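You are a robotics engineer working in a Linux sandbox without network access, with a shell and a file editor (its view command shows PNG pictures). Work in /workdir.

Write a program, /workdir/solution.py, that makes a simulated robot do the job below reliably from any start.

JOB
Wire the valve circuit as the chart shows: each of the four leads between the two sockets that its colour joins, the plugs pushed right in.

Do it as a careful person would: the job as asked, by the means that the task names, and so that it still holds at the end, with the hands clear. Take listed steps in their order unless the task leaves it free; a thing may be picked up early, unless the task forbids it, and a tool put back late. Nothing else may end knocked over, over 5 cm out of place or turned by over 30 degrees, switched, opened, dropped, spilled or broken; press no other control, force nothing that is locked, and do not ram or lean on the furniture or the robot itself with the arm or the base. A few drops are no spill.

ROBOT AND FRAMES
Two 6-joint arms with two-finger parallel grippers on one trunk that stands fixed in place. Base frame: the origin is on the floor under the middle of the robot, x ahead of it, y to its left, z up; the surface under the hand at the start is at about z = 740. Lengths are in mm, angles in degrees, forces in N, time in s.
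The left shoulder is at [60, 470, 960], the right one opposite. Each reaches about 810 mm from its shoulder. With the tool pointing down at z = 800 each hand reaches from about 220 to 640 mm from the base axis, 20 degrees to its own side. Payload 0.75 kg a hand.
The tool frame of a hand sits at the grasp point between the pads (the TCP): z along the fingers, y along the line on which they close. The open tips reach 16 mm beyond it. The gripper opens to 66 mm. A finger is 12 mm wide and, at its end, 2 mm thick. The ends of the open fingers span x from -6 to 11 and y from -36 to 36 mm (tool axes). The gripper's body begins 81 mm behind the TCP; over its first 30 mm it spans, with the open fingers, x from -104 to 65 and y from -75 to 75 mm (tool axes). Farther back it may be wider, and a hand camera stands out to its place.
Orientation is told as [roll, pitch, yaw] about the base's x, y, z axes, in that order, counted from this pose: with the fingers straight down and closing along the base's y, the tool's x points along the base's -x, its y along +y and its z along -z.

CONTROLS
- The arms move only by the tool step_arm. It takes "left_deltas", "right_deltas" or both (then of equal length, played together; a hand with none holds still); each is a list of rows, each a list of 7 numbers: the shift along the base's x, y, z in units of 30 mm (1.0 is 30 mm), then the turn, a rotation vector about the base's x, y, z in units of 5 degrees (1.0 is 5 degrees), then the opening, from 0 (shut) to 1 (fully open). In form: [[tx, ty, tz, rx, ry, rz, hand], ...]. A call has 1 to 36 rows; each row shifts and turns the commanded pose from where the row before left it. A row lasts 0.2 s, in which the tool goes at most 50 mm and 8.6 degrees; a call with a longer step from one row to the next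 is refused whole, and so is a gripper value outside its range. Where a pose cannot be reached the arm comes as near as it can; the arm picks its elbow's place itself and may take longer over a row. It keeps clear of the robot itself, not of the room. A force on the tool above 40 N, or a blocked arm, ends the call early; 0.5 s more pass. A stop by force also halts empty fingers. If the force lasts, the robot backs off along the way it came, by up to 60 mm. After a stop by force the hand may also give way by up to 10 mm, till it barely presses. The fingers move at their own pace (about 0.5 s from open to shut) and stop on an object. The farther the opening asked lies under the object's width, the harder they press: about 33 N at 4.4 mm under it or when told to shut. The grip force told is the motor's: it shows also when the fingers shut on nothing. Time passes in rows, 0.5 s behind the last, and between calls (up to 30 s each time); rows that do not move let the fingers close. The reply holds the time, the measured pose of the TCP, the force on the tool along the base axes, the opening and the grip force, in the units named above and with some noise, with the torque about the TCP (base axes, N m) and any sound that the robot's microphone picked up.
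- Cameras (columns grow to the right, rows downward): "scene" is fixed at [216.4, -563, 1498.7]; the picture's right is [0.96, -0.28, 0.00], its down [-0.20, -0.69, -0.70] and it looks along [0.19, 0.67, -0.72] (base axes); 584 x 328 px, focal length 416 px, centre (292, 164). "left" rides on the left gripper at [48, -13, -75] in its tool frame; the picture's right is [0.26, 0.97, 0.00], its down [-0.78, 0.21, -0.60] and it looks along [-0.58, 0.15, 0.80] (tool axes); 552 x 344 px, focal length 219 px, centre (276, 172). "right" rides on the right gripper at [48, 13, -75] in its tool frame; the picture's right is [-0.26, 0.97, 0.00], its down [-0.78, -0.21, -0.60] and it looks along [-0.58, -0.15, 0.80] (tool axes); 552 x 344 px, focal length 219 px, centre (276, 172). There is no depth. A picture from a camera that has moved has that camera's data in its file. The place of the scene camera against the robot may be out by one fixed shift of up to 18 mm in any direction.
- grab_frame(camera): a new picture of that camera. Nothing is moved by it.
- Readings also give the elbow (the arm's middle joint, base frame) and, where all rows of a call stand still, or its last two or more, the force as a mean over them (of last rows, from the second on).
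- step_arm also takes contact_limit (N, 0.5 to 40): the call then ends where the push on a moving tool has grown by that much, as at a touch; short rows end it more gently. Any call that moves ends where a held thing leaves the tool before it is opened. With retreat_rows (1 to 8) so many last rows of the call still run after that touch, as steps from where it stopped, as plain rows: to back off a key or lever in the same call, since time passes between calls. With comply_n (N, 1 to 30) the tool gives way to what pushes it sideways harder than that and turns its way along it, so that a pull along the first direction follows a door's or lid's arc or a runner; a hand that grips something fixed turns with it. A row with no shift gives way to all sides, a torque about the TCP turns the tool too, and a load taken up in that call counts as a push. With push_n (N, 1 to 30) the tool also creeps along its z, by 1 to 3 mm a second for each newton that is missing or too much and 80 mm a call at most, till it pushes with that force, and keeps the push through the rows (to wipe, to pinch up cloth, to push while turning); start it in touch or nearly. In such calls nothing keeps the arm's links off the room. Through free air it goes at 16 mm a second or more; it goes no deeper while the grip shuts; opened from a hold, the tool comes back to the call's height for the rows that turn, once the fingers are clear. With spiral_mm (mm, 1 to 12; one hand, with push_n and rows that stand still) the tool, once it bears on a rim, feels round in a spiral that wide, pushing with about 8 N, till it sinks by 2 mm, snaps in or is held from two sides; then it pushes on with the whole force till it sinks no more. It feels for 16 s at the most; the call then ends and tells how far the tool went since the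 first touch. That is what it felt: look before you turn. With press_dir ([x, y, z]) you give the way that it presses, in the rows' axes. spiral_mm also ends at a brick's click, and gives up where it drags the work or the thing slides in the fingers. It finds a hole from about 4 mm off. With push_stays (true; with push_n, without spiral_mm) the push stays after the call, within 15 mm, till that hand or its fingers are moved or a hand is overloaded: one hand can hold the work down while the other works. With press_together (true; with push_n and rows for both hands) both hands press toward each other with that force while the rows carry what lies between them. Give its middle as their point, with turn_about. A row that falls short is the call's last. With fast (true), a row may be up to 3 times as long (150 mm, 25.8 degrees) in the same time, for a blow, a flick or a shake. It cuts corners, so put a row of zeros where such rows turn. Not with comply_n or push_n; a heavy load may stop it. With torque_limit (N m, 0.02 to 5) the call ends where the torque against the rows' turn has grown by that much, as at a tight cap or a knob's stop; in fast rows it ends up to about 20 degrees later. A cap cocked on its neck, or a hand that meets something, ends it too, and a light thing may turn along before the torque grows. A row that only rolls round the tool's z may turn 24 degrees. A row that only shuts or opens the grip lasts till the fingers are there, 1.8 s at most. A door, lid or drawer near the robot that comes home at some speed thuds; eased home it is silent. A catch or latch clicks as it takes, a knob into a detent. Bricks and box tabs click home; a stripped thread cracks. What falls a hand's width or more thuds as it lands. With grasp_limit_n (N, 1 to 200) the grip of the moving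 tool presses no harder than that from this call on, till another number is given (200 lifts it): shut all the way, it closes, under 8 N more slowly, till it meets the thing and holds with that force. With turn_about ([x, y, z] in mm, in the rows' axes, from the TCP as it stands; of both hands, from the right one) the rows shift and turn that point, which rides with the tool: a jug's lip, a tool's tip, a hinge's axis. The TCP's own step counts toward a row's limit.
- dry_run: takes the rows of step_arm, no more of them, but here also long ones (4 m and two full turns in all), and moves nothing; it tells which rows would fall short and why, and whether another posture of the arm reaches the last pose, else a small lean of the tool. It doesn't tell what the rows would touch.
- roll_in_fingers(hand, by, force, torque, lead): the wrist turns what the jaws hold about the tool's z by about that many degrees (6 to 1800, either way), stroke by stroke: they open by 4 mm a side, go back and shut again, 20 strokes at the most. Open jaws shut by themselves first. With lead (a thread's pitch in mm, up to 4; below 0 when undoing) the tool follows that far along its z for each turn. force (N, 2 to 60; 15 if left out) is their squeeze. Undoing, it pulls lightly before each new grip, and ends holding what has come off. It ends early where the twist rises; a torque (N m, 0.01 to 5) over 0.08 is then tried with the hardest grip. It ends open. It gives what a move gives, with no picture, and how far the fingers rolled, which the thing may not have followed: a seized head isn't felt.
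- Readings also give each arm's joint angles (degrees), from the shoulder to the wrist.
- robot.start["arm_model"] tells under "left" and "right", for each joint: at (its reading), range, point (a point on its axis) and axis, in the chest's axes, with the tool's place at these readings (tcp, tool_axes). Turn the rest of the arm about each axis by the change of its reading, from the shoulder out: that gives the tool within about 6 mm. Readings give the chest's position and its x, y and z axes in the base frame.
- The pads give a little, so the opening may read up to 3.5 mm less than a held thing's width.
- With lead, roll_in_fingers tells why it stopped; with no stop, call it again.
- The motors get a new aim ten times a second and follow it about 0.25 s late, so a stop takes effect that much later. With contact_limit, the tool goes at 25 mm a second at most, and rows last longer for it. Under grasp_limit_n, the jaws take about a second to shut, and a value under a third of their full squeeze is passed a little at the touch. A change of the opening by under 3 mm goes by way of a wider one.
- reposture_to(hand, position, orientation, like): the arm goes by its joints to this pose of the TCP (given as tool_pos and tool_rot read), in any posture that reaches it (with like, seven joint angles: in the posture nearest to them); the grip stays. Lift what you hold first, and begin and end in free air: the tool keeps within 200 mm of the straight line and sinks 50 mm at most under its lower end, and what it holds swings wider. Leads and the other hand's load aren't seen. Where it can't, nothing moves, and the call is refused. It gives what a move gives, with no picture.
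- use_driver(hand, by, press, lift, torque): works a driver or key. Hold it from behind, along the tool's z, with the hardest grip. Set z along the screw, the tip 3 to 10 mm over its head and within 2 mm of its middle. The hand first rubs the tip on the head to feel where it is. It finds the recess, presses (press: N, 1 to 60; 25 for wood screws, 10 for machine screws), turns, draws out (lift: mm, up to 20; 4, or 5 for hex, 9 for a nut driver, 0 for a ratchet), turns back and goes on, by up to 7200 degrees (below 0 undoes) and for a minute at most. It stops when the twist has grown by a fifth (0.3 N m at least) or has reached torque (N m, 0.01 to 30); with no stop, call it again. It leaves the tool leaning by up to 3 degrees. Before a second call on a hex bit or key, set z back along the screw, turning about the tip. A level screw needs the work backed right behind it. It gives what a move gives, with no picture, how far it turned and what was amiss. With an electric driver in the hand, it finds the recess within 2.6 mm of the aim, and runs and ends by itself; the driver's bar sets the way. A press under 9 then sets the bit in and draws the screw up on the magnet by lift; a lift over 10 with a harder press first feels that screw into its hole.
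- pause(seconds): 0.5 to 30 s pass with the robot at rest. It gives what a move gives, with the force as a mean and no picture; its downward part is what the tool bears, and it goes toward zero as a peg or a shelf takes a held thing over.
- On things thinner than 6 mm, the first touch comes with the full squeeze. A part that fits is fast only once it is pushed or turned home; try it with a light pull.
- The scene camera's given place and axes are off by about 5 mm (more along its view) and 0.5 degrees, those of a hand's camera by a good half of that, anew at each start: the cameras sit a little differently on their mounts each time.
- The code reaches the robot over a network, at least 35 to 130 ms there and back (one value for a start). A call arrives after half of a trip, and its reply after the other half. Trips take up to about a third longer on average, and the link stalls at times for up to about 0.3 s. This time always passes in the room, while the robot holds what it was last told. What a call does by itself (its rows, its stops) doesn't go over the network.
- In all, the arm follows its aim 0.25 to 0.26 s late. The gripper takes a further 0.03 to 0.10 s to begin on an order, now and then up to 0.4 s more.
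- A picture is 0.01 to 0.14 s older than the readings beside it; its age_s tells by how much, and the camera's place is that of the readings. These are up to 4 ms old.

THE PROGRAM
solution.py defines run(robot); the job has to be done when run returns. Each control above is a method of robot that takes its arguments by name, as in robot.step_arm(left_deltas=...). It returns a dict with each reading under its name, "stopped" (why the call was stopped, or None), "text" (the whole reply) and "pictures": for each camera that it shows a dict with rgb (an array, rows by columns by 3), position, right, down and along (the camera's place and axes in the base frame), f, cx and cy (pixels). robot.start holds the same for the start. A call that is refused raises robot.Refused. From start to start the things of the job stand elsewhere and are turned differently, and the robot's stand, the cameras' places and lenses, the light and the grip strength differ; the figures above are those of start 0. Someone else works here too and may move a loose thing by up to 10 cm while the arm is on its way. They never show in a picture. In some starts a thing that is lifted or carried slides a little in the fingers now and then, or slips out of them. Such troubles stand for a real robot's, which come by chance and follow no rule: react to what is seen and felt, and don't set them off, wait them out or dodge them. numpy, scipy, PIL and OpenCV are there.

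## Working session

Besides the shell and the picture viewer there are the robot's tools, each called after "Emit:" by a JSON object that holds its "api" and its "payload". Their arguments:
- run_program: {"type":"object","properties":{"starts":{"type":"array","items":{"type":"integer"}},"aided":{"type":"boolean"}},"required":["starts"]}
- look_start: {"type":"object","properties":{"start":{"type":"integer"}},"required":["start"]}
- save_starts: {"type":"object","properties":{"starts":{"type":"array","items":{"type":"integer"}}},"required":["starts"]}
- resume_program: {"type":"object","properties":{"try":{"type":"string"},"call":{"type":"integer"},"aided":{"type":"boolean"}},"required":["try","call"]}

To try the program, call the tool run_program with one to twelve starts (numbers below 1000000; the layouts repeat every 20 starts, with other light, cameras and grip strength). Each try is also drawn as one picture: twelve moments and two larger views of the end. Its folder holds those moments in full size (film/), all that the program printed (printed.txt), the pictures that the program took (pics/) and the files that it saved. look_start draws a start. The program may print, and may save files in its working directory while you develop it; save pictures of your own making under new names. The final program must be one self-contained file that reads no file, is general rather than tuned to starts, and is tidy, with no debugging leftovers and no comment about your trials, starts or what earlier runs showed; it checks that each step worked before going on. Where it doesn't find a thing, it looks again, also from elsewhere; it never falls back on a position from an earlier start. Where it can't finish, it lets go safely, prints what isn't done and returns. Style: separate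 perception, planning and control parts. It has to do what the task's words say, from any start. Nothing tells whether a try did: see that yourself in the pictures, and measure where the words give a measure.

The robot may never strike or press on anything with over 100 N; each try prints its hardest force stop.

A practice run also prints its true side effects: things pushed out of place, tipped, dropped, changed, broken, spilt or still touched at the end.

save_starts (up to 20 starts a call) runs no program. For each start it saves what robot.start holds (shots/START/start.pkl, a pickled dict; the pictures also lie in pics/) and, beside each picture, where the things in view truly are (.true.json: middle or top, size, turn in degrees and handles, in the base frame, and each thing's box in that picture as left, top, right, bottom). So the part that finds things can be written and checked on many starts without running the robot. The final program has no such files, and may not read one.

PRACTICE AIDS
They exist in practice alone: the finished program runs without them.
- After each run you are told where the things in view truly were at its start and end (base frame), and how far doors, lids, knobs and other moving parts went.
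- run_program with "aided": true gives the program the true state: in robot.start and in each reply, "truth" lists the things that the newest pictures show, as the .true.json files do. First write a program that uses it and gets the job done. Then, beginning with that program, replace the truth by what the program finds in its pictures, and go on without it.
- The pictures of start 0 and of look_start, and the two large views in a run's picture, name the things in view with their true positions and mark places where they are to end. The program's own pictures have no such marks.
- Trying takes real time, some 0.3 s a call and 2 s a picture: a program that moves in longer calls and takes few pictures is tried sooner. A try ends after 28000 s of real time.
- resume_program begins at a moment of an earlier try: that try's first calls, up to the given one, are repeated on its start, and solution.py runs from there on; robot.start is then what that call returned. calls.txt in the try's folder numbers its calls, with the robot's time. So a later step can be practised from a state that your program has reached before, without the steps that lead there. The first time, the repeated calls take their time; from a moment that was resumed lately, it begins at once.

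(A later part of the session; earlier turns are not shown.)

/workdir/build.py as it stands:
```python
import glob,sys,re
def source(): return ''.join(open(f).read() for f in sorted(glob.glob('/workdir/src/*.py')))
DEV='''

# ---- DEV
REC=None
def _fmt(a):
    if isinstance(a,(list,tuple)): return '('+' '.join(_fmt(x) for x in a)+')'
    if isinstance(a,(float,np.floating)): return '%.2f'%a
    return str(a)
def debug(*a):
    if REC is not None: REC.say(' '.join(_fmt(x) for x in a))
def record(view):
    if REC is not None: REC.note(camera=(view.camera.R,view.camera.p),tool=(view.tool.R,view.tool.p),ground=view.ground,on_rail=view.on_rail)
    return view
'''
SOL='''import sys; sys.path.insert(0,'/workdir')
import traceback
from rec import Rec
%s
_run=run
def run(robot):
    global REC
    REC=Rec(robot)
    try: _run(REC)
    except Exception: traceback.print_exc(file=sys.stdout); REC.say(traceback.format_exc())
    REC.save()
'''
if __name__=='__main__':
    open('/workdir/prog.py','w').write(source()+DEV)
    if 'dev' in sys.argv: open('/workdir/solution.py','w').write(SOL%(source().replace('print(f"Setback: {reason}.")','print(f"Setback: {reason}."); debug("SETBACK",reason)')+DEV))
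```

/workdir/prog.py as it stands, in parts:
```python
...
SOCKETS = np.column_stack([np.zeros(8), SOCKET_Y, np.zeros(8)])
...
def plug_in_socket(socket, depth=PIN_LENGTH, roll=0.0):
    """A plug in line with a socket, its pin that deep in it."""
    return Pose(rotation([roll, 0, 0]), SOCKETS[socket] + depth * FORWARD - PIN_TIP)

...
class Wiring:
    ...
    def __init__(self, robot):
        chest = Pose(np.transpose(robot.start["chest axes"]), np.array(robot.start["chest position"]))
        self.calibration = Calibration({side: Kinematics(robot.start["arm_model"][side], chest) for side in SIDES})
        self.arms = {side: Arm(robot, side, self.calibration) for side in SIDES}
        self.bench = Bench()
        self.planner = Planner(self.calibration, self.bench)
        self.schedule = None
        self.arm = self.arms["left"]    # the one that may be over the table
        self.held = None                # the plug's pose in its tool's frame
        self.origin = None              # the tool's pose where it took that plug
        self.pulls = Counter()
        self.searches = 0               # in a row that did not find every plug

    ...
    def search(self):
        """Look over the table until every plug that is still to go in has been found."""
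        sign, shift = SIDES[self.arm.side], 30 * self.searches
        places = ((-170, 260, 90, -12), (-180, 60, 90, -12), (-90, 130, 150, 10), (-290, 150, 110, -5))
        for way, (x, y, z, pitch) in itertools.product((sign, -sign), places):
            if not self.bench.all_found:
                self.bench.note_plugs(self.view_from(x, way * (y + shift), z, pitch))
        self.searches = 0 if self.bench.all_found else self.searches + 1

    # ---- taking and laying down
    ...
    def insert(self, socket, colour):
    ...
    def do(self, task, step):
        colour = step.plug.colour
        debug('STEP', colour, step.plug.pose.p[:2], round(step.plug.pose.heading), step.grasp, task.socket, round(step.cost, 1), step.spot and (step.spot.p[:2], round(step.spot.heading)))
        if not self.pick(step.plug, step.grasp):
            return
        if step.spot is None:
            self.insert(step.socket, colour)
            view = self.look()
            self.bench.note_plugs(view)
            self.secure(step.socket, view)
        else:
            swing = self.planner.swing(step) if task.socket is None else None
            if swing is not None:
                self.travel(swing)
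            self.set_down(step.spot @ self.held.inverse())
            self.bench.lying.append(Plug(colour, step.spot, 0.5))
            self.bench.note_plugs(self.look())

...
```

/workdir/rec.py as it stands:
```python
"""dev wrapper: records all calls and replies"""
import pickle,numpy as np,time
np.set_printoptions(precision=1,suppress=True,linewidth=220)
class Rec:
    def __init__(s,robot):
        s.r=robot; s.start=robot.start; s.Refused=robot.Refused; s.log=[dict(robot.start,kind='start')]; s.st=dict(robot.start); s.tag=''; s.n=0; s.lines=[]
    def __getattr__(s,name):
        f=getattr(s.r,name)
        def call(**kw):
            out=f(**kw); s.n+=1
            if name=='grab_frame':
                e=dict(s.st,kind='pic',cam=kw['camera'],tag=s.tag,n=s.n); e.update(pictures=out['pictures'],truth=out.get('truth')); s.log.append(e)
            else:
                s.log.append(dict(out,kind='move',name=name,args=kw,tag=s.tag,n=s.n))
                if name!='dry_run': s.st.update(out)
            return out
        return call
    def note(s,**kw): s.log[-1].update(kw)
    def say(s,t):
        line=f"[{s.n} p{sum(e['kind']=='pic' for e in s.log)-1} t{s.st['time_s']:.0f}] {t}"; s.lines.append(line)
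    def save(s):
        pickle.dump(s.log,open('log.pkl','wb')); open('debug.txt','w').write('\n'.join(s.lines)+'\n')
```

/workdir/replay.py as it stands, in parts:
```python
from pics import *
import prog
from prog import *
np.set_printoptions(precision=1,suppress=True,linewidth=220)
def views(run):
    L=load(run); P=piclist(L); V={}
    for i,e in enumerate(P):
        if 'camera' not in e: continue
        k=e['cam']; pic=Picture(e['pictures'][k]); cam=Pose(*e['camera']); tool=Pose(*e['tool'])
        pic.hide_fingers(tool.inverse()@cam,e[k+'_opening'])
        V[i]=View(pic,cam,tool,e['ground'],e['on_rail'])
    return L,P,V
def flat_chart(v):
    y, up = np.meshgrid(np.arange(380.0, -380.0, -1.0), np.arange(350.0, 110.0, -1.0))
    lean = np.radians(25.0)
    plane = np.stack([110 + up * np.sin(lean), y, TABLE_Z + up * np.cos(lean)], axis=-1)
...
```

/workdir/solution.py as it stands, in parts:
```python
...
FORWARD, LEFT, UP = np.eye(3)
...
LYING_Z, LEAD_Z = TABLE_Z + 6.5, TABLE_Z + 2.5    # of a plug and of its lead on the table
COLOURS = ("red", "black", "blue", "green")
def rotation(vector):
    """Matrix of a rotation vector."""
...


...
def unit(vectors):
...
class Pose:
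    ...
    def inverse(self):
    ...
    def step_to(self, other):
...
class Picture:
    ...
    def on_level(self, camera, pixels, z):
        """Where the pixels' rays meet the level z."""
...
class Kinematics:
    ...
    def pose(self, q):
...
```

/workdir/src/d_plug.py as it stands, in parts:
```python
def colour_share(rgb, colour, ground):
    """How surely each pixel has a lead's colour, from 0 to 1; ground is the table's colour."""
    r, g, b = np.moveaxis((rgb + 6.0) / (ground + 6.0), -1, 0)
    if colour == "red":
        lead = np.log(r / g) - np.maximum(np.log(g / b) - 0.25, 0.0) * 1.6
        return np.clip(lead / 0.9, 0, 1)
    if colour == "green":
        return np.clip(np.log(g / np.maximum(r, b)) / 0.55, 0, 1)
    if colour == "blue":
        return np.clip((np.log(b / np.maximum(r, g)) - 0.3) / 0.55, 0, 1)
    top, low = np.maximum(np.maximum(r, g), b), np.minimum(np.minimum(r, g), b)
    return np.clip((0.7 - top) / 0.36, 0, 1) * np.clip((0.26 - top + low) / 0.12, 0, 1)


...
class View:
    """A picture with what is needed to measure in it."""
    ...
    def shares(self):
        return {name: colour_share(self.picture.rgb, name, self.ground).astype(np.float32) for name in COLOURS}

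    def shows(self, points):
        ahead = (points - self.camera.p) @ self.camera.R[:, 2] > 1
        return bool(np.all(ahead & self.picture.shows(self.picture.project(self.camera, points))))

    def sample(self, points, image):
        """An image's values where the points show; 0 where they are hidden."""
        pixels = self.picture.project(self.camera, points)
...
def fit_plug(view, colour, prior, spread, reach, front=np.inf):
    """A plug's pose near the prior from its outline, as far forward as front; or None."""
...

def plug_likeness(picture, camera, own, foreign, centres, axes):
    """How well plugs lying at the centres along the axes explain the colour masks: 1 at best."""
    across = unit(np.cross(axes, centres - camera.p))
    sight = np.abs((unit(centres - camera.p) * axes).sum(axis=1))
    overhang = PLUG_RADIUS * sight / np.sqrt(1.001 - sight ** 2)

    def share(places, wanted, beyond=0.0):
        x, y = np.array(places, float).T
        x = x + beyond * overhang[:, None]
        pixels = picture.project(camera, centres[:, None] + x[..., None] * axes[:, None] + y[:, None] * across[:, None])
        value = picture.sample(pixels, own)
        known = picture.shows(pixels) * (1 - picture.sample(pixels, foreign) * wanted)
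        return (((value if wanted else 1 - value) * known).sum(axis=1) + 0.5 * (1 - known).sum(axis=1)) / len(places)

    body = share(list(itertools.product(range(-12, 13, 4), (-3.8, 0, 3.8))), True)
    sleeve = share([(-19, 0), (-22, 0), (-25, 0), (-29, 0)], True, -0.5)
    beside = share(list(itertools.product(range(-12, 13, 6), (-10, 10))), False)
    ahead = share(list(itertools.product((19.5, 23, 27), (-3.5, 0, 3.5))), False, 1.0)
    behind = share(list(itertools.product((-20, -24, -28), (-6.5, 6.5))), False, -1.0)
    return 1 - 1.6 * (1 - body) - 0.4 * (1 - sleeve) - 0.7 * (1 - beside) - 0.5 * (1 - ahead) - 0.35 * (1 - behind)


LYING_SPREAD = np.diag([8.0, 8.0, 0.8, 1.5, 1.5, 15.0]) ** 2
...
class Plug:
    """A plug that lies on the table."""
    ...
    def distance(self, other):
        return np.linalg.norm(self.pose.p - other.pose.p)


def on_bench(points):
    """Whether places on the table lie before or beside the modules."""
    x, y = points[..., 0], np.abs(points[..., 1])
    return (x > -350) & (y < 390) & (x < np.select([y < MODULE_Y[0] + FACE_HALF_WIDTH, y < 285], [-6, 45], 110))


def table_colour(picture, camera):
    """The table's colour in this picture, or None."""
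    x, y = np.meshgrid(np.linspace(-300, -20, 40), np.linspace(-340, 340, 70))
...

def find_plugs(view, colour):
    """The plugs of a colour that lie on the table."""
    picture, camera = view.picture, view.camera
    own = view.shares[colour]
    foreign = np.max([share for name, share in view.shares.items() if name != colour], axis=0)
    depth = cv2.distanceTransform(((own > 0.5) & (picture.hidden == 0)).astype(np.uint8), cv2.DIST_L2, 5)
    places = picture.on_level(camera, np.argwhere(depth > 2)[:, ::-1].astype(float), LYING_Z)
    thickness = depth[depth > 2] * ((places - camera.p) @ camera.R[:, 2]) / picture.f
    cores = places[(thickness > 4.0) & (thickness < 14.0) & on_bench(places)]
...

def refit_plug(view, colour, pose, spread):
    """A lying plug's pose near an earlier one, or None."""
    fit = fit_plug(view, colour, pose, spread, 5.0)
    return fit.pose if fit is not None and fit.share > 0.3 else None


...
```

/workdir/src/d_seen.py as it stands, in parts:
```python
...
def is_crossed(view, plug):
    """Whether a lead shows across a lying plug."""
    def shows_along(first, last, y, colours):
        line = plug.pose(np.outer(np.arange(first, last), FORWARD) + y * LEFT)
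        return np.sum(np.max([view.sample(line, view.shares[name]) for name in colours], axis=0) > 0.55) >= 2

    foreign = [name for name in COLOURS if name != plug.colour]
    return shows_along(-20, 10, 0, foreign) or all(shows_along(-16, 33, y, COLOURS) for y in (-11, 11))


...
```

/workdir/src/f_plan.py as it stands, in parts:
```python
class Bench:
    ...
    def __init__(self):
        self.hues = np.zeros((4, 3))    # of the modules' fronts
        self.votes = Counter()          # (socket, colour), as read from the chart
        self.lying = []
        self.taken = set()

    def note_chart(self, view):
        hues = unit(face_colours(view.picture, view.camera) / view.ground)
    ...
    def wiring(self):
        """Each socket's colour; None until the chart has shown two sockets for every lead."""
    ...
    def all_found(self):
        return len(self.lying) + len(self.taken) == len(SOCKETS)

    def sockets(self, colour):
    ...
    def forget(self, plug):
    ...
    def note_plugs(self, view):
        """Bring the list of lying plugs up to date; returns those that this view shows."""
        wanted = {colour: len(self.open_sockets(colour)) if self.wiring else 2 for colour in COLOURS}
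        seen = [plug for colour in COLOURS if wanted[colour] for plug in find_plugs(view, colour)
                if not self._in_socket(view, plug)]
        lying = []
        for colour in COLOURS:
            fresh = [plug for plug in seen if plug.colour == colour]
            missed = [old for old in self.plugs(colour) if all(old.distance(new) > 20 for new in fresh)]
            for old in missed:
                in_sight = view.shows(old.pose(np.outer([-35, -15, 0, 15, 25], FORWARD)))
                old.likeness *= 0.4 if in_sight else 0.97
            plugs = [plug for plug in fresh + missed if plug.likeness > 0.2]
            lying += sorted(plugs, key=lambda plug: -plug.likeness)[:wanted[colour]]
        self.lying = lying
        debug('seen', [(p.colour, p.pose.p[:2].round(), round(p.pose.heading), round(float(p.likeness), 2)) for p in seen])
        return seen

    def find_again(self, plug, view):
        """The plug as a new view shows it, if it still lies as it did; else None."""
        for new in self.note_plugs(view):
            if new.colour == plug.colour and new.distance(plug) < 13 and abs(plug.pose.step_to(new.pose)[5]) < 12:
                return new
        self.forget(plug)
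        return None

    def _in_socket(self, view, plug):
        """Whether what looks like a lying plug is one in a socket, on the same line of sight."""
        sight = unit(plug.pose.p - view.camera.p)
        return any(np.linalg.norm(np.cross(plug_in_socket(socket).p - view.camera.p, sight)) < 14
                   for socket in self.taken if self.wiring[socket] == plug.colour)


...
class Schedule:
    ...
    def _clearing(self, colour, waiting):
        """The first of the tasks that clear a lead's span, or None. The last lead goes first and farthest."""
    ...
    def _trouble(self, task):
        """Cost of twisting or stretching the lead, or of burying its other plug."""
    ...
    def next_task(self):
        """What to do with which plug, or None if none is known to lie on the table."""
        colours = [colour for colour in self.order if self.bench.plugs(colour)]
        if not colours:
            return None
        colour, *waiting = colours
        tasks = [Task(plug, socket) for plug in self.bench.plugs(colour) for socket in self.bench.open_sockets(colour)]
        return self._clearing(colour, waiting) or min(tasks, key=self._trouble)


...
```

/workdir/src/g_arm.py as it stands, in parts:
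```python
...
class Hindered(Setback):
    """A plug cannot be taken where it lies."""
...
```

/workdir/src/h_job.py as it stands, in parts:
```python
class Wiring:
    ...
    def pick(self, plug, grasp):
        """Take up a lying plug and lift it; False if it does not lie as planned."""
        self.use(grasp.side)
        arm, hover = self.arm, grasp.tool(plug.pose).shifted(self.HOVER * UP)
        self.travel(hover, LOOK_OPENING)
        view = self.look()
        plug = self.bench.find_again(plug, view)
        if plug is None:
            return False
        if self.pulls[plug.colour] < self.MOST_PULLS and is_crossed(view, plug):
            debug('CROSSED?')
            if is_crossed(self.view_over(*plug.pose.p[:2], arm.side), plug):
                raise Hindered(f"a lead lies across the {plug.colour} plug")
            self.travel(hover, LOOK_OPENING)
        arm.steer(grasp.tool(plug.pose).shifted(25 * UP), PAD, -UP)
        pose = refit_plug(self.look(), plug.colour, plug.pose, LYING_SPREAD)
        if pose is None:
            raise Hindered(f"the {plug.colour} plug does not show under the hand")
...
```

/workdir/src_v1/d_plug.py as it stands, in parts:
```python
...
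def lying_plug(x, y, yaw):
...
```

View /workdir/view/p.png

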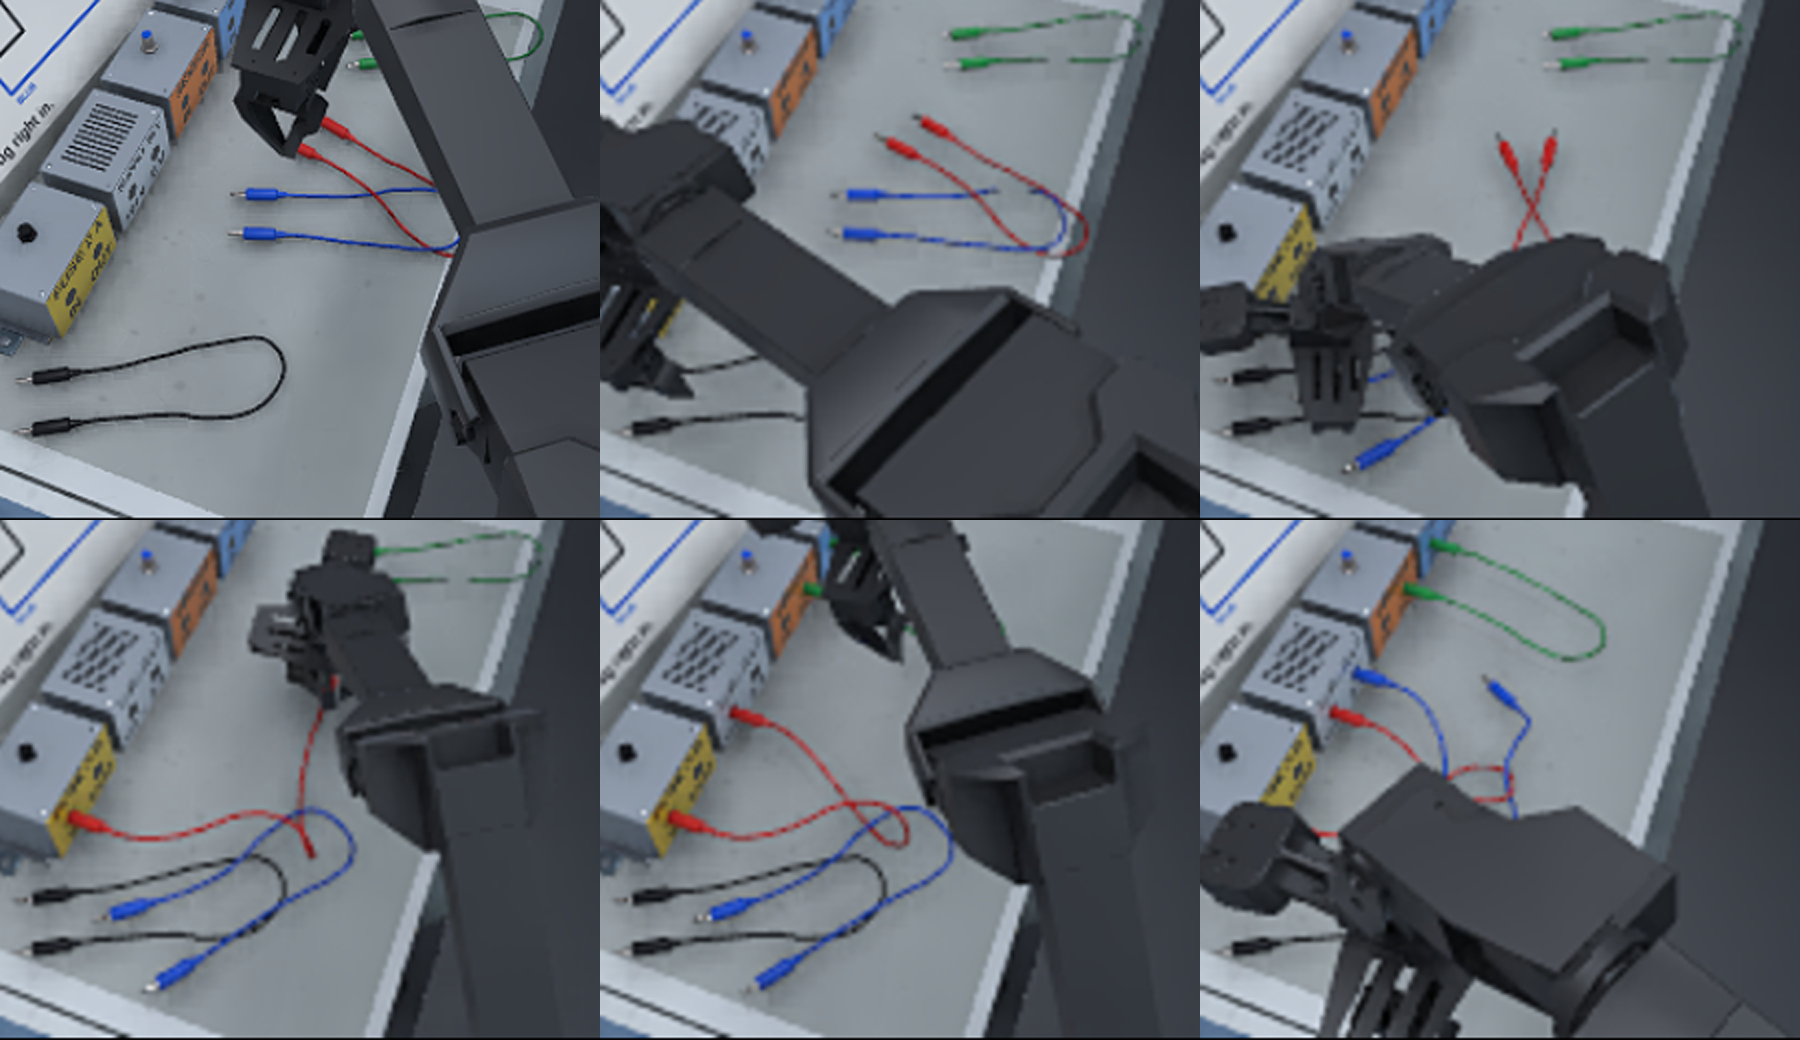

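```bash
cd /workdir && cp -r src src_v3 && python3 - <<'EOF'
import re
p='src/d_plug.py'; s=open(p).read()
s=s.replace("np.clip((0.7 - top) / 0.36, 0, 1)","np.clip((0.58 - top) / 0.24, 0, 1)")
old=s[s.index("def find_plugs(view, colour):"):s.index("def refit_plug(")]
new='''def plug_places(view, colour):
    """Places on the table, 2 mm apart, near which something of this colour is about as thick as a plug."""
    picture, camera = view.picture, view.camera
    mask = (view.shares[colour] > 0.5) & (picture.hidden == 0)
    depth = cv2.distanceTransform(mask.astype(np.uint8), cv2.DIST_L2, 5)
    places = picture.on_level(camera, np.argwhere(depth > 2)[:, ::-1].astype(float), LYING_Z)
    thickness = depth[depth > 2] * ((places - camera.p) @ camera.R[:, 2]) / picture.f
    cores = places[(thickness > 4.0) & (thickness < 14.0) & on_bench(places)]
    cells = np.unique(np.round(cores[:, :2] / 2.0), axis=0)
    cells = np.unique((cells[:, None] + np.array([[0, 0], [2, 0], [-2, 0], [0, 2], [0, -2]])).reshape(-1, 2), axis=0)
    return np.column_stack([2.0 * cells, np.full(len(cells), LYING_Z)])[:20000]


def find_plugs(view, colour):
    """The plugs of a colour that lie on the table."""
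    centres, yaws = plug_places(view, colour), np.arange(0.0, 360.0, 10.0)
    if not len(centres):
        return []
    likeness = np.array([plug_likeness(view, colour, centres, rotation([0, 0, yaw])[:, 0]) for yaw in yaws])
    fitted = []
    for _ in range(12):
        turn, place = np.unravel_index(likeness.argmax(), likeness.shape)
        if likeness[turn, place] < 0.3:
            break
        guess = lying_plug(*centres[place, :2], yaws[turn])
        reach = 3.0 * view.picture.f / np.linalg.norm(guess.p - view.camera.p) + 1.0
        fit = fit_plug(view, colour, guess, LYING_SPREAD, reach)
        if fit is not None and fit.share > 0.35 and on_bench(fit.pose.p):
            fitted.append(Plug(colour, fit.pose, plug_likeness(view, colour, fit.pose.p[None], fit.pose.R[:, 0])[0]))
        alike = np.cos(np.radians(yaws - yaws[turn])) > 0.8
        likeness[np.ix_(alike, np.linalg.norm(centres - guess.p, axis=1) < 7)] = 0
    plugs = []
    for plug in sorted(fitted, key=lambda plug: -plug.likeness):
        if plug.likeness > 0.3 and not any(plug.overlaps(better) for better in plugs):
            plugs.append(plug)
    return plugs


'''
s=s.replace(old,new)
s=s.replace('''def plug_likeness(picture, camera, own, foreign, centres, axes):
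    """How well plugs lying at the centres along the axes explain the colour masks: 1 at best."""
    across = unit(np.cross(axes, centres - camera.p))
    sight = np.abs((unit(centres - camera.p) * axes).sum(axis=1))
''','''def plug_likeness(view, colour, centres, axis):
    """How well plugs lying at the centres along an axis explain the colours seen: 1 at best."""
    picture, camera = view.picture, view.camera
    own, foreign = view.shares[colour], view.foreign_shares[colour]
    across = unit(np.cross(axis, centres - camera.p))
    sight = np.abs(unit(centres - camera.p) @ axis)
''')
s=s.replace("x[..., None] * axes[:, None] + y","x[..., None] * axis + y")
s=s.replace('''for name in COLOURS}

    def shows(self, points):''','''for name in COLOURS}

    @cached_property
    def foreign_shares(self):
        """For each colour, how surely each pixel has one of the others."""
        return {name: np.max([self.shares[other] for other in COLOURS if other != name], axis=0) for name in COLOURS}

    def shows(self, points):''')
s=s.replace('''        return np.linalg.norm(self.pose.p - other.pose.p)

''','''        return np.linalg.norm(self.pose.p - other.pose.p)

    def matches(self, other):
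        """Whether both are the same plug, lying as it did."""
        return self.colour == other.colour and self.distance(other) < 13 and abs(self.pose.step_to(other.pose)[5]) < 12

    def overlaps(self, other):
        along, across, _ = np.abs(other.pose.inverse()(self.pose.p))
        return along < 28 and across < 9

''')
open(p,'w').write(s)

p='src/d_seen.py'; s=open(p).read()
s=s.replace('''    def shows_along(first, last, y, colours):
        line = plug.pose(np.outer(np.arange(first, last), FORWARD) + y * LEFT)
        return np.sum(np.max([view.sample(line, view.shares[name]) for name in colours], axis=0) > 0.55) >= 2

    foreign = [name for name in COLOURS if name != plug.colour]
    return shows_along(-20, 10, 0, foreign) or all(shows_along(-16, 33, y, COLOURS) for y in (-11, 11))
''','''    def shows_along(first, last, y, share):
        return np.sum(view.sample(plug.pose(np.outer(np.arange(first, last), FORWARD) + y * LEFT), share) > 0.55) >= 2

    foreign = view.foreign_shares[plug.colour]
    any_lead = np.maximum(foreign, view.shares[plug.colour])
    return shows_along(-20, 10, 0, foreign) or all(shows_along(-16, 33, y, any_lead) for y in (-11, 11))
''')
open(p,'w').write(s)
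EOF
python3 build.py && cat > t_find.py <<'EOF'
import sys,time
from replay import *
import importlib.util
spec=importlib.util.spec_from_file_location('old','runs/018_start7/solution.py'); old=importlib.util.module_from_spec(spec); sys.modules['old']=old; spec.loader.exec_module(old)
def f(ps): return [(*p.pose.p[:2].round().astype(int).tolist(),round(p.pose.heading),round(float(p.likeness),2)) for p in ps]
for run in sys.argv[1:]:
    L,P,V=views(run); keys=list(V)
    if run in('18_7',): keys=keys[:92]
    if run in('18_15',): keys=keys[:66]+keys[134:]
    ta=tb=0; na=nb=0
    for i in keys:
        v=V[i]; ov=old.View(v.picture,v.camera,v.tool,v.ground,v.on_rail)
        if P[i][P[i]['cam']+'_opening']<25: continue
        for c in COLOURS:
            t=time.time(); a=old.find_plugs(ov,c); ta+=time.time()-t
            t=time.time(); b=find_plugs(v,c); tb+=time.time()-t
            na+=len(a); nb+=len(b)
            lost=[p for p in a if not any(q.matches(p) for q in b)]; new=[q for q in b if not any(q.matches(p) for p in a)]
            if lost or new: print(run,i,c,'lost',f(lost),'new',f(new))
    print(run,na,nb,'t %.1f %.1f'%(ta,tb))
EOF
(python3 t_find.py 18_15 18_24 17_0 > /tmp/a.txt &  python3 t_find.py 18_7 18_9 > /tmp/b.txt; wait); cat /tmp/a.txt /tmp/b.txt | cut -c1-200
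```

```text
18_15 17 red lost [] new [(-87, -40, -28, 0.41)]
18_15 42 black lost [(-20, 278, 156, 0.62)] new [(-13, 275, -34, 0.7)]
18_15 60 red lost [] new [(-8, 90, -168, 0.52), (-8, 231, -168, 0.43)]
18_15 61 red lost [(-33, 8, -13, 0.31)] new []
18_15 61 black lost [(-6, 271, -37, 0.39)] new []
18_15 63 black lost [] new [(-8, 272, -37, 0.69)]
18_15 65 red lost [] new [(-13, 89, -167, 0.38)]
18_15 65 blue lost [] new [(-8, 32, 170, 0.47)]
18_15 135 red lost [] new [(-10, 88, -168, 0.47)]
18_15 137 black lost [] new [(-9, 271, -37, 0.77)]
18_15 139 black lost [] new [(-177, -8, -68, 0.93)]
18_15 141 red lost [] new [(-13, 88, -168, 0.39)]
18_15 147 red lost [] new [(-13, 227, -166, 0.39)]
18_15 155 blue lost [] new [(18, -256, -9, 0.71)]
18_15 156 red lost [] new [(22, 258, 1, 0.69)]
18_15 108 119 t 9.4 19.9
18_24 49 black lost [(-13, 273, 29, 0.46)] new []
18_24 54 green lost [] new [(44, -244, 159, 0.55)]
18_24 75 red lost [] new [(22, 259, 13, 0.77), (-10, 260, 156, 0.37)]
18_24 82 84 t 6.3 13.3
17_0 3 black lost [] new [(-124, 184, -22, 0.33)]
17_0 27 black lost [] new [(-78, 329, -5, 0.67)]
17_0 40 red lost [] new [(28, 258, 2, 0.71)]
17_0 40 black lost [] new [(-20, 316, 23, 0.51)]
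17_0 49 blue lost [] new [(-9, 255, 3, 0.48)]
17_0 50 red lost [] new [(75, 287, -4, 0.57), (42, 280, -145, 0.32)]
17_0 50 blue lost [] new [(-10, 254, 6, 0.51)]
17_0 89 black lost [] new [(-80, 275, 70, 0.91)]
17_0 96 blue lost [] new [(-7, 9, 178, 0.34)]
17_0 99 blue lost [] new [(20, -259, -11, 0.69)]
17_0 114 125 t 10.3 20.8
18_7 6 black lost [(-150, 208, 34, 0.32)] new []
18_7 7 black lost [] new [(-150, 210, 34, 0.94)]
18_7 19 black lost [] new [(-116, 183, -49, 0.41)]
18_7 40 green lost [] new [(-71, -154, 82, 0.34)]
18_7 55 red lost [] new [(27, 257, 18, 0.69)]
18_7 72 red lost [(77, 307, 179, 0.44)] new [(110, 315, 30, 0.56)]
18_7 90 red lost [] new [(16, 249, -6, 0.34)]
18_7 141 145 t 9.1 19.6
18_9 1 green lost [(-63, -185, 170, 0.31)] new []
18_9 3 black lost [(66, -285, -53, 0.5)] new []
18_9 4 black lost [] new [(-86, 276, -4, 0.4)]
18_9 7 blue lost [] new [(-27, 105, 34, 0.32)]
18_9 23 black lost [(-93, 282, -5, 0.33)] new []
18_9 54 red lost [] new [(-6, 81, -171, 0.51), (-8, 226, 168, 0.46)]
18_9 55 black lost [] new [(-99, 282, 169, 0.56)]
18_9 58 red lost [(22, 252, -159, 0.47)] new []
18_9 67 red lost [] new [(-7, 226, 170, 0.51)]
18_9 71 red lost [] new [(40, 250, -3, 0.49)]
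18_9 79 black lost [] new [(-91, 329, 14, 0.94)]
18_9 80 black lost [] new [(-91, 329, 14, 0.91)]
18_9 82 red lost [(41, 259, -166, 0.44)] new [(37, 257, 165, 0.59)]
18_9 82 black lost [] new [(-120, 134, -5, 0.48)]
18_9 88 blue lost [(21, -265, -2, 0.58), (-2, -267, 164, 0.45)] new [(25, -269, -19, 0.68)]
18_9 133 138 t 11.1 23.3
```

```bash
cd /workdir && python3 - <<'EOF'
p='src/f_plan.py'; s=open(p).read()
s=s.replace('''        self.lying = []
        self.taken = set()
''','''        self.lying = []
        self.missed = []                # lying plugs that a look from close by did not bear out
        self.taken = set()              # sockets
''')
s=s.replace('''        return len(self.lying) + len(self.taken) == len(SOCKETS)
''','''        return sum(not self.doubt(plug) for plug in self.lying) + len(self.taken) == len(SOCKETS)

    def doubt(self, plug):
        """How often the plug was looked for in vain where it seems to lie."""
        return sum(plug.matches(missed) for missed in self.missed)
''')
s=s.replace('''            lying += sorted(plugs, key=lambda plug: -plug.likeness)[:wanted[colour]]''',
'''            lying += sorted(plugs, key=lambda plug: self.doubt(plug) / 2 - plug.likeness)[:wanted[colour]]''')
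s=s.replace('''            missed = [old for old in self.plugs(colour) if all(old.distance(new) > 20 for new in fresh)]
            for old in missed:''','''            unseen = [old for old in self.plugs(colour) if all(old.distance(new) > 20 for new in fresh)]
            for old in unseen:''')
s=s.replace("for plug in fresh + missed if","for plug in fresh + unseen if")
s=s.replace('''        for new in self.note_plugs(view):
            if new.colour == plug.colour and new.distance(plug) < 13 and abs(plug.pose.step_to(new.pose)[5]) < 12:
                return new
        self.forget(plug)
        return None
''','''        new = next((seen for seen in self.note_plugs(view) if seen.matches(plug)), None)
        if new is None:
            self.forget(plug)
            self.missed.append(plug)
        return new
''')
s=s.replace('''        return any(np.linalg.norm(np.cross(plug_in_socket(socket).p - view.camera.p, sight)) < 14
                   for socket in self.taken if self.wiring[socket] == plug.colour)''',
'''        return any(np.linalg.norm(np.cross(SOCKETS[socket] - x * FORWARD - view.camera.p, sight)) < 13
                   for socket in self.taken if self.wiring[socket] == plug.colour for x in (5, 20, 35))''')
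s=s.replace('''        return self._clearing(colour, waiting) or min(tasks, key=self._trouble)''',
'''        return self._clearing(colour, waiting) or min(
            tasks, key=lambda task: self._trouble(task) + 4 * self.bench.doubt(task.plug))''')
open(p,'w').write(s)

p='src/h_job.py'; s=open(p).read()
s=s.replace('''        plug = self.bench.find_again(plug, view)
        if plug is None:
            return False
''','''        planned, plug = plug, self.bench.find_again(plug, view)
        if plug is None:
            if self.bench.doubt(planned) > 1:
                raise Hindered(f"the {planned.colour} plug does not show from close by")
            return False
''')
open(p,'w').write(s)
EOF
cat src/g_arm.py; cat build.py
```

```text
# ======================================================================================
# Control
# ======================================================================================

class Failure(Exception):
    """The job cannot be finished."""


class Setback(Exception):
    """A step did not work."""


class Hindered(Setback):
    """A plug cannot be taken where it lies."""


class Arm:
    """Moves one hand to true poses and looks through its camera.

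    A joint comes to rest within SLACK of its aim less its droop, on the side that it came from.
    """
    SLACK = np.array([0.23, 0.8, 0.55, 0.1, 0.15, 0.35])
    DROOP = np.array([0.0, 1.5, 0.5, 2.0, 2.0, 0.0])
    STIFFNESS = np.array([1.6, 2.4, 3.0, 0.9, 2.1, 1.0])    # N m per degree

    def __init__(self, robot, side, calibration):
        self.robot, self.side, self.calibration = robot, side, calibration
        self.kinematics = calibration.kinematics[side]
        self._read(robot.start)
        picture = Picture(robot.start["pictures"][side])
        self.mount = self.kinematics.pose(self.q).inverse() @ picture.read_pose
        self.ground = np.median(picture.rgb, axis=(0, 1))
        self.aim = self._rest_aim(self.q)
        self.grip = self.opening
        self.trim = IDENTITY    # what the last picture adds to the calibrated pose
        self.camera_seated = self.rail_found = False

    def _read(self, reply):
        self.opening = reply[f"{self.side}_opening"]
        self.q = np.array(reply[f"{self.side}_joint angles"])[self.kinematics.joints]
        self._refine(tool_pose(reply[f"{self.side}_tool_pos"], reply[f"{self.side}_tool_rot"]))

    def _refine(self, read_tool):
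        q = self.kinematics.solve(read_tool, self.q)
        self.q = self.q if q is None else q

    def _rest_aim(self, q):
        return q + self.DROOP * self.kinematics.load(q)

    @property
    def tool(self):
        return self.calibration.true_tool(self.side, self.q) @ self.trim

    def _jacobian(self, q, point):
        """Motion of a point of the tool per degree of each joint."""
        q = q + self.calibration.joint_error(self.side, q)
        axes = self.calibration.rail.R.T
        return block_diag(axes, axes) @ self.kinematics.jacobian(q, self.kinematics.pose(q)(point))

    def _joints_for(self, goal, near):
        """The joints' readings with the tool truly at the goal."""
        q = self.kinematics.solve(self.calibration.rail @ goal @ self.trim.inverse(), near)
        if q is None:
            raise Setback(f"the {self.side} arm does not reach its goal")
        return q - self.calibration.joint_error(self.side, q)

    def _run(self, aims, stride, learn, opening=None, rest=1):
        """Play straight lines through the aims (joint angles), then learn from where the arm came to rest."""
        self.grip = self.grip if opening is None else opening
        grip = [min(1.0, self.grip / FULL_OPENING)]
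        rows, aim, expected = [], self.aim, self.q
        for target in aims:
            pose = self.kinematics.pose(aim)
            step = pose.step_to(self.kinematics.pose(target))
            count = max(1, int(np.ceil(max(np.linalg.norm(step[:3]) / stride, np.linalg.norm(step[3:]) / 7.5))))
            rows += [list(step / count / np.repeat([30.0, 5.0], 3)) + grip] * count
            for k in range(1, count + 1):
                aim = self.kinematics.solve(pose.moved(step * k / count), aim)
                if aim is None:
                    raise Setback(f"the {self.side} arm cannot follow its path")
                middle = 2 * aim - self._rest_aim(aim)
                expected = np.clip(expected, middle - self.SLACK, middle + self.SLACK)
        rows += [[0.0] * 6 + grip] * rest
        for first in range(0, len(rows), 36):
            reply = self.robot.step_arm(**{f"{self.side}_deltas": rows[first:first + 36]})
            self._read(reply)
            if reply["stopped"]:
                self.aim = self._rest_aim(self.q)
                raise Setback(f"the {self.side} arm was stopped: {reply['stopped']}")
        self.aim = aim + learn * (self.q - expected)

    def _lead(self, q, start, end):
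        """The aim at q that takes up the slack for going from start to end."""
        step = self.kinematics.pose(start).step_to(self.kinematics.pose(end))
        turns = np.linalg.lstsq(self.kinematics.jacobian(q), step, rcond=1e-4)[0]
        return self._rest_aim(q) + self.SLACK * np.clip(turns / 0.2, -1, 1)

    def go(self, *goals, opening=None, stride=30.0):
        """Through free air by way of the goals."""
        path = [self.q]
        for goal in goals:
            path.append(self._joints_for(goal, path[-1]))
        aims = [self._lead(path[0], *path[:2])] + [self._lead(end, start, end) for start, end in zip(path, path[1:])]
        self._run(aims, stride, 1.0, opening)

    def steer(self, goal, point, direction, learn=0.5, opening=None):
        """A short, exact step of a point of the tool along a line of approach, turning no joint against it."""
        jacobian = self._jacobian(self.q, point)
        wanted = np.r_[goal(point) - self.tool(point), self.tool.step_to(goal)[3:]]
        way = np.sign(np.linalg.solve(jacobian, wanted + np.r_[12 * direction, 0, 0, 0]))
        weight = block_diag(np.eye(3) - 0.8 * np.outer(direction, direction), 0.35 * np.eye(3))
        q = self.q + way * nnls(weight @ jacobian * way, weight @ wanted)[0]
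        self._run([self._rest_aim(q) + self.SLACK * way], 5.0, learn, opening)

    def press(self, point, direction, force, advance):
        """Aim so that the soft joints, that much farther on, give a force along the direction alone."""
        jacobian = self._jacobian(self.q, point)
        turns = np.linalg.solve(jacobian, np.r_[direction, 0, 0, 0])
        torque = np.degrees(jacobian[:3].T @ direction) * force / 1000
        aim = self._rest_aim(self.q + advance * turns) + self.SLACK * np.sign(turns) + torque / self.STIFFNESS
        self._run([aim], 5.0, 0.0, rest=2)

    def relax(self):
        """Take all force off the tool without moving it."""
        self._run([self._rest_aim(self.q)], 12.0, 0.0)

    def set_opening(self, opening):
        self._run([], 1.0, 0.0, opening, rest=3)

    def look(self, taken):
        """Take a picture; the rail in it refines the calibration. taken are the sockets with a plug."""
        picture = Picture(self.robot.grab_frame(camera=self.side)["pictures"][self.side])
        self._refine(picture.read_pose @ self.mount.inverse())
        calibration = self.calibration
        if not self.camera_seated and self.opening > 60:
            seat = fit_fingers(picture, self.mount, self.opening)
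            if seat is not None:
                calibration.seat_camera(self.side, seat.p - self.mount.p)
                self.camera_seated = True
        picture.hide_fingers(calibration.true_mount(self.side, self.mount), self.opening)
        prior, spread = calibration.predict(self.side, self.q, self.mount)
        rough = match_sockets(picture, prior, spread) if np.diag(spread)[:3].max() > 3.5 ** 2 else prior
        fit = track_rail(picture, prior, spread, rough, taken) if rough else None
        on_rail = fit is not None and (self.rail_found or fit.whole)
        if on_rail:
            self.rail_found = True
            calibration.learn(self.side, self.q, self.mount, fit.measured, fit.covariance)
        mount = calibration.true_mount(self.side, self.mount)
        if on_rail:
            self.trim = calibration.true_tool(self.side, self.q).inverse() @ fit.camera @ mount.inverse()
        debug('look', self.side, fit and (fit.edges, fit.whole, prior.step_to(fit.camera), self.trim.p))
        camera = self.tool @ mount
        ground = table_colour(picture, camera)
        self.ground = self.ground if ground is None else ground
        return record(View(picture, camera, self.tool, self.ground, on_rail))
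import glob,sys,re
def source(): return ''.join(open(f).read() for f in sorted(glob.glob('/workdir/src/*.py')))
DEV='''

# ---- DEV
REC=None
def _fmt(a):
    if isinstance(a,(list,tuple)): return '('+' '.join(_fmt(x) for x in a)+')'
    if isinstance(a,(float,np.floating)): return '%.2f'%a
    return str(a)
def debug(*a):
    if REC is not None: REC.say(' '.join(_fmt(x) for x in a))
def record(view):
    if REC is not None: REC.note(camera=(view.camera.R,view.camera.p),tool=(view.tool.R,view.tool.p),ground=view.ground,on_rail=view.on_rail)
    return view
'''
SOL='''import sys; sys.path.insert(0,'/workdir')
import traceback
from rec import Rec
%s
_run=run
def run(robot):
    global REC
    REC=Rec(robot)
    try: _run(REC)
    except Exception: traceback.print_exc(file=sys.stdout); REC.say(traceback.format_exc())
    REC.save()
'''
if __name__=='__main__':
    open('/workdir/prog.py','w').write(source()+DEV)
    if 'dev' in sys.argv: open('/workdir/solution.py','w').write(SOL%(source().replace('print(f"Setback: {reason}.")','print(f"Setback: {reason}."); debug("SETBACK",reason)')+DEV))
```

```bash
cd /workdir && python3 - <<'EOF'
p='src/h_job.py'; s=open(p).read()
s=s.replace('''        self.searches = 0               # in a row that did not find every plug''','''        self.searches = 0               # in vain since the last plug went in''')
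s=s.replace('''            self.insert(step.socket, colour)
            view''','''            self.insert(step.socket, colour)
            self.searches = 0
            view''')
s=s.replace("        self.searches = 0 if self.bench.all_found else self.searches + 1\n","        self.searches += not self.bench.all_found\n")
open(p,'w').write(s)
EOF
python3 build.py dev && python3 -m pyflakes prog.py 2>&1 | head
```

```text
python3.13: No module named pyflakes
```

Emit:
{"api": "run_program", "payload": {"starts": [27,17,14,16,5,8]}}

```text
start 27: the program ran to its end; ended at 496 s after 338 calls; force stops 0; side effects: none; picture: runs/019_start27/film.png
truly, at the start (base frame, mm): red lead middle [320.0, 53.0, 745.0]; red plug middle [440.0, 6.0, 746.0], turned -122.0 degrees; red plug middle [415.0, -34.0, 746.0], turned -122.0 degrees; black lead middle [284.0, 123.0, 743.0]; black plug middle [376.0, 214.0, 746.0], turned -56.0 degrees; black plug middle [402.0, 174.0, 746.0], turned -56.0 degrees; green lead middle [336.0, -144.0, 743.0]; green plug middle [465.0, -151.0, 746.0], turned -104.0 degrees; green plug middle [454.0, -198.0, 746.0], turned -104.0 degrees; blue lead middle [372.0, 189.0, 746.0]; blue plug middle [497.0, 165.0, 746.0], turned -111.0 degrees; blue plug middle [480.0, 120.0, 746.0], turned -111.0 degrees; end cap middle [330.0, 427.0, 764.0], turned -20.0 degrees
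truly, at the end (base frame, mm): red lead middle [389.0, 148.0, 759.0]; red plug middle [512.0, 213.0, 780.0], turned -90.0 degrees; red plug middle [512.0, 88.0, 780.0], turned -90.0 degrees; black lead middle [394.0, 58.0, 763.0]; black plug middle [512.0, 162.0, 780.0], turned -90.0 degrees; black plug middle [512.0, -36.0, 780.0], turned -90.0 degrees; green lead middle [388.0, -120.0, 758.0]; green plug middle [512.0, -89.0, 780.0], turned -90.0 degrees; blue lead middle [401.0, -88.0, 764.0]; blue plug middle [512.0, 37.0, 780.0], turned -90.0 degrees
Setback: a lead lies across the black plug.
All eight plugs are right in.

start 17: the program ran to its end; ended at 433 s after 300 calls; force stops 0; side effects: none; picture: runs/019_start17/film.png
truly, at the start (base frame, mm): red lead middle [274.0, -66.0, 745.0]; red plug middle [400.0, -92.0, 746.0], turned -107.0 degrees; red plug middle [383.0, -132.0, 746.0], turned -112.0 degrees; black lead middle [267.0, 63.0, 743.0]; black plug middle [389.0, 105.0, 746.0], turned -82.0 degrees; black plug middle [396.0, 58.0, 746.0], turned -82.0 degrees; green lead middle [263.0, -226.0, 743.0]; green plug middle [388.0, -257.0, 746.0], turned -115.0 degrees; green plug middle [368.0, -301.0, 746.0], turned -115.0 degrees; blue lead middle [274.0, -24.0, 743.0]; blue plug middle [381.0, 13.0, 746.0], turned -95.0 degrees; blue plug middle [415.0, -23.0, 746.0], turned -81.0 degrees; wiring chart middle [706.0, -80.0, 893.0], turned -84.0 degrees; end cap middle [280.0, 327.0, 764.0], turned -20.0 degrees; small piston middle [397.0, 329.0, 755.0], turned -90.0 degrees; coil spring middle [443.0, 329.0, 752.0], turned 50.0 degrees
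truly, at the end (base frame, mm): red lead middle [352.0, 55.0, 760.0]; red plug middle [462.0, -12.0, 780.0], turned -90.0 degrees; red plug middle [462.0, 113.0, 780.0], turned -89.0 degrees; black lead middle [345.0, -38.0, 759.0]; black plug middle [462.0, 61.0, 780.0], turned -90.0 degrees; black plug middle [462.0, -136.0, 780.0], turned -90.0 degrees; green lead middle [340.0, -208.0, 758.0]; green plug middle [462.0, -189.0, 780.0], turned -90.0 degrees; green plug middle [462.0, -262.0, 780.0], turned -90.0 degrees; blue lead middle [351.0, -190.0, 763.0]; blue plug middle [462.0, -64.0, 780.0], turned -89.0 degrees; blue plug middle [461.0, -314.0, 780.0], turned -90.0 degrees; end cap middle [280.0, 385.0, 764.0], turned -55.0 degrees; end cap middle [280.0, 327.0, 764.0], turned -20.0 degrees; end cap middle [280.0, 443.0, 764.0], turned -90.0 degrees; cap stand middle [280.0, 385.0, 752.0], turned -90.0 degrees
All eight plugs are right in.

start 14: the program ran to its end; ended at 485 s after 338 calls; force stops 0; side effects: none; picture: runs/019_start14/film.png
truly, at the start (base frame, mm): red lead middle [315.0, -13.0, 743.0]; red plug middle [443.0, -32.0, 746.0], turned -105.0 degrees; red plug middle [427.0, -76.0, 746.0], turned -110.0 degrees; black lead middle [424.0, 272.0, 743.0]; black plug middle [542.0, 325.0, 746.0], turned -77.0 degrees; black plug middle [553.0, 278.0, 746.0], turned -77.0 degrees; green lead middle [299.0, -204.0, 743.0]; green plug middle [414.0, -144.0, 746.0], turned -73.0 degrees; green plug middle [428.0, -190.0, 746.0], turned -73.0 degrees; blue lead middle [287.0, 117.0, 744.0]; blue plug middle [402.0, 155.0, 747.0], turned 113.0 degrees; blue plug middle [410.0, 92.0, 746.0], turned 76.0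 degrees; end cap middle [330.0, 427.0, 764.0], turned -20.0 degrees; small piston middle [447.0, 429.0, 755.0], turned -90.0 degrees; wiring chart middle [723.0, 63.0, 893.0], turned -87.0 degrees; end cap middle [330.0, 485.0, 764.0], turned -55.0 degrees
truly, at the end (base frame, mm): red lead middle [389.0, 149.0, 759.0]; red plug middle [512.0, 213.0, 780.0], turned -90.0 degrees; red plug middle [512.0, 89.0, 780.0], turned -90.0 degrees; black lead middle [394.0, 65.0, 762.0]; black plug middle [513.0, 161.0, 780.0], turned -90.0 degrees; green lead middle [388.0, -121.0, 758.0]; green plug middle [512.0, -162.0, 780.0], turned -90.0 degrees; blue lead middle [402.0, -88.0, 765.0]; blue plug middle [512.0, -214.0, 780.0], turned 90.0 degrees; blue plug middle [512.0, 36.0, 780.0], turned 90.0 degrees; coil spring middle [493.0, 429.0, 752.0], turned 50.0 degrees; small parts tray middle [470.0, 475.0, 744.0], turned -90.0 degrees
All eight plugs are right in.

start 16: the program ran to its end; ended at 514 s after 361 calls; force stops 0; side effects: none; picture: runs/019_start16/film.png
truly, at the start (base frame, mm): red lead middle [323.0, -24.0, 744.0]; red plug middle [446.0, -21.0, 746.0], turned -99.0 degrees; red plug middle [450.0, -69.0, 746.0], turned -102.0 degrees; black lead middle [415.0, 212.0, 743.0]; black plug middle [508.0, 302.0, 746.0], turned -56.0 degrees; black plug middle [534.0, 262.0, 746.0], turned -56.0 degrees; green lead middle [307.0, -191.0, 743.0]; green plug middle [435.0, -210.0, 746.0], turned -110.0 degrees; green plug middle [418.0, -256.0, 746.0], turned -110.0 degrees; blue lead middle [336.0, 64.0, 744.0]; blue plug middle [433.0, 152.0, 746.0], turned -60.0 degrees; blue plug middle [455.0, 110.0, 746.0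], turned -60.0 degrees; end cap middle [330.0, 427.0, 764.0], turned -20.0 degrees; small piston middle [447.0, 429.0, 755.0], turned -90.0 degrees; end cap middle [330.0, 485.0, 764.0], turned -55.0 degrees; cap stand middle [330.0, 485.0, 752.0], turned -90.0 degrees
truly, at the end (base frame, mm): red lead middle [450.0, 82.0, 765.0]; red plug middle [511.0, 213.0, 780.0], turned 91.0 degrees; red plug middle [512.0, 88.0, 780.0], turned -84.0 degrees; black lead middle [418.0, 63.0, 762.0]; black plug middle [512.0, -37.0, 780.0], turned -90.0 degrees; black plug middle [512.0, 161.0, 780.0], turned -90.0 degrees; green lead middle [388.0, -120.0, 758.0]; green plug middle [512.0, -89.0, 780.0], turned -90.0 degrees; green plug middle [512.0, -162.0, 780.0], turned -90.0 degrees; blue lead middle [458.0, -66.0, 774.0]; blue plug middle [512.0, -213.0, 780.0], turned -92.0 degrees; blue plug middle [512.0, 36.0, 780.0], turned -90.0 degrees; small parts tray middle [470.0, 475.0, 744.0], turned -90.0 degrees
Setback: the left arm was stopped: stopped in row 15 (left hand): the arm was blocked; the commanded pose is now the measured one.
All eight plugs are right in.

start 5: the program ran to its end; ended at 531 s after 363 calls; force stops 0; side effects: none; picture: runs/019_start5/film.png
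truly, at the start (base frame, mm): red lead middle [313.0, -72.0, 743.0]; red plug middle [427.0, -10.0, 746.0], turned -72.0 degrees; red plug middle [441.0, -56.0, 746.0], turned -72.0 degrees; black lead middle [321.0, 194.0, 743.0]; black plug middle [417.0, 282.0, 746.0], turned -59.0 degrees; black plug middle [441.0, 240.0, 747.0], turned -59.0 degrees; green lead middle [288.0, -247.0, 743.0]; green plug middle [405.0, -190.0, 746.0], turned -75.0 degrees; green plug middle [417.0, -236.0, 746.0], turned -75.0 degrees; blue lead middle [369.0, 157.0, 744.0]; blue plug middle [497.0, 114.0, 746.0], turned -118.0 degrees; blue plug middle [461.0, 73.0, 746.0], turned -122.0 degrees; end cap middle [330.0, 427.0, 764.0], turned -20.0 degrees; small piston middle [447.0, 429.0, 755.0], turned -90.0 degrees; end cap middle [330.0, 485.0, 764.0], turned -55.0 degrees; large piston middle [447.0, 475.0, 755.0], turned -90.0 degrees
truly, at the end (base frame, mm): red lead middle [389.0, 149.0, 759.0]; red plug middle [512.0, 213.0, 780.0], turned -90.0 degrees; red plug middle [512.0, 88.0, 780.0], turned -90.0 degrees; black lead middle [425.0, 48.0, 772.0]; black plug middle [512.0, 161.0, 780.0], turned 90.0 degrees; black plug middle [512.0, -36.0, 780.0], turned 90.0 degrees; green lead middle [388.0, -120.0, 758.0]; green plug middle [512.0, -89.0, 780.0], turned -90.0 degrees; green plug middle [512.0, -162.0, 780.0], turned -90.0 degrees; blue lead middle [403.0, -78.0, 763.0]; blue plug middle [512.0, 36.0, 780.0], turned -90.0 degrees; blue plug middle [512.0, -213.0, 780.0], turned -90.0 degrees; small parts tray middle [470.0, 475.0, 744.0], turned -90.0 degrees
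Setback: the red plug does not sit in the fingers.
All eight plugs are right in.

start 8: the program ran to its end; ended at 565 s after 399 calls; force stops 0; side effects: none; picture: runs/019_start8/film.png
truly, at the start (base frame, mm): red lead middle [280.0, -54.0, 745.0]; red plug middle [409.0, -40.0, 746.0], turned -95.0 degrees; red plug middle [403.0, -87.0, 747.0], turned -95.0 degrees; black lead middle [282.0, 77.0, 743.0]; black plug middle [394.0, 142.0, 746.0], turned -71.0 degrees; black plug middle [409.0, 96.0, 746.0], turned -71.0 degrees; green lead middle [270.0, -151.0, 743.0]; green plug middle [391.0, -195.0, 746.0], turned -120.0 degrees; green plug middle [367.0, -236.0, 746.0], turned -120.0 degrees; blue lead middle [369.0, -48.0, 743.0]; blue plug middle [480.0, 18.0, 746.0], turned -70.0 degrees; blue plug middle [496.0, -27.0, 746.0], turned -70.0 degrees; end cap middle [330.0, 377.0, 764.0], turned -20.0 degrees; small piston middle [447.0, 379.0, 755.0], turned -90.0 degrees; end cap middle [330.0, 435.0, 764.0], turned -55.0 degrees; cap stand middle [330.0, 435.0, 752.0], turned -90.0 degrees
truly, at the end (base frame, mm): red lead middle [452.0, 27.0, 771.0]; red plug middle [512.0, 163.0, 780.0], turned -89.0 degrees; red plug middle [512.0, 38.0, 780.0], turned -90.0 degrees; black lead middle [394.0, 12.0, 761.0]; black plug middle [512.0, 112.0, 780.0], turned -90.0 degrees; black plug middle [512.0, -87.0, 780.0], turned -89.0 degrees; green lead middle [388.0, -170.0, 758.0]; green plug middle [512.0, -139.0, 780.0], turned -90.0 degrees; green plug middle [512.0, -212.0, 780.0], turned -90.0 degrees; blue lead middle [449.0, -119.0, 772.0]; blue plug middle [512.0, -263.0, 780.0], turned -91.0 degrees; blue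 plug middle [512.0, -14.0, 780.0], turned 90.0 degrees; small parts tray middle [470.0, 425.0, 744.0], turned -90.0 degrees
All eight plugs are right in.
```

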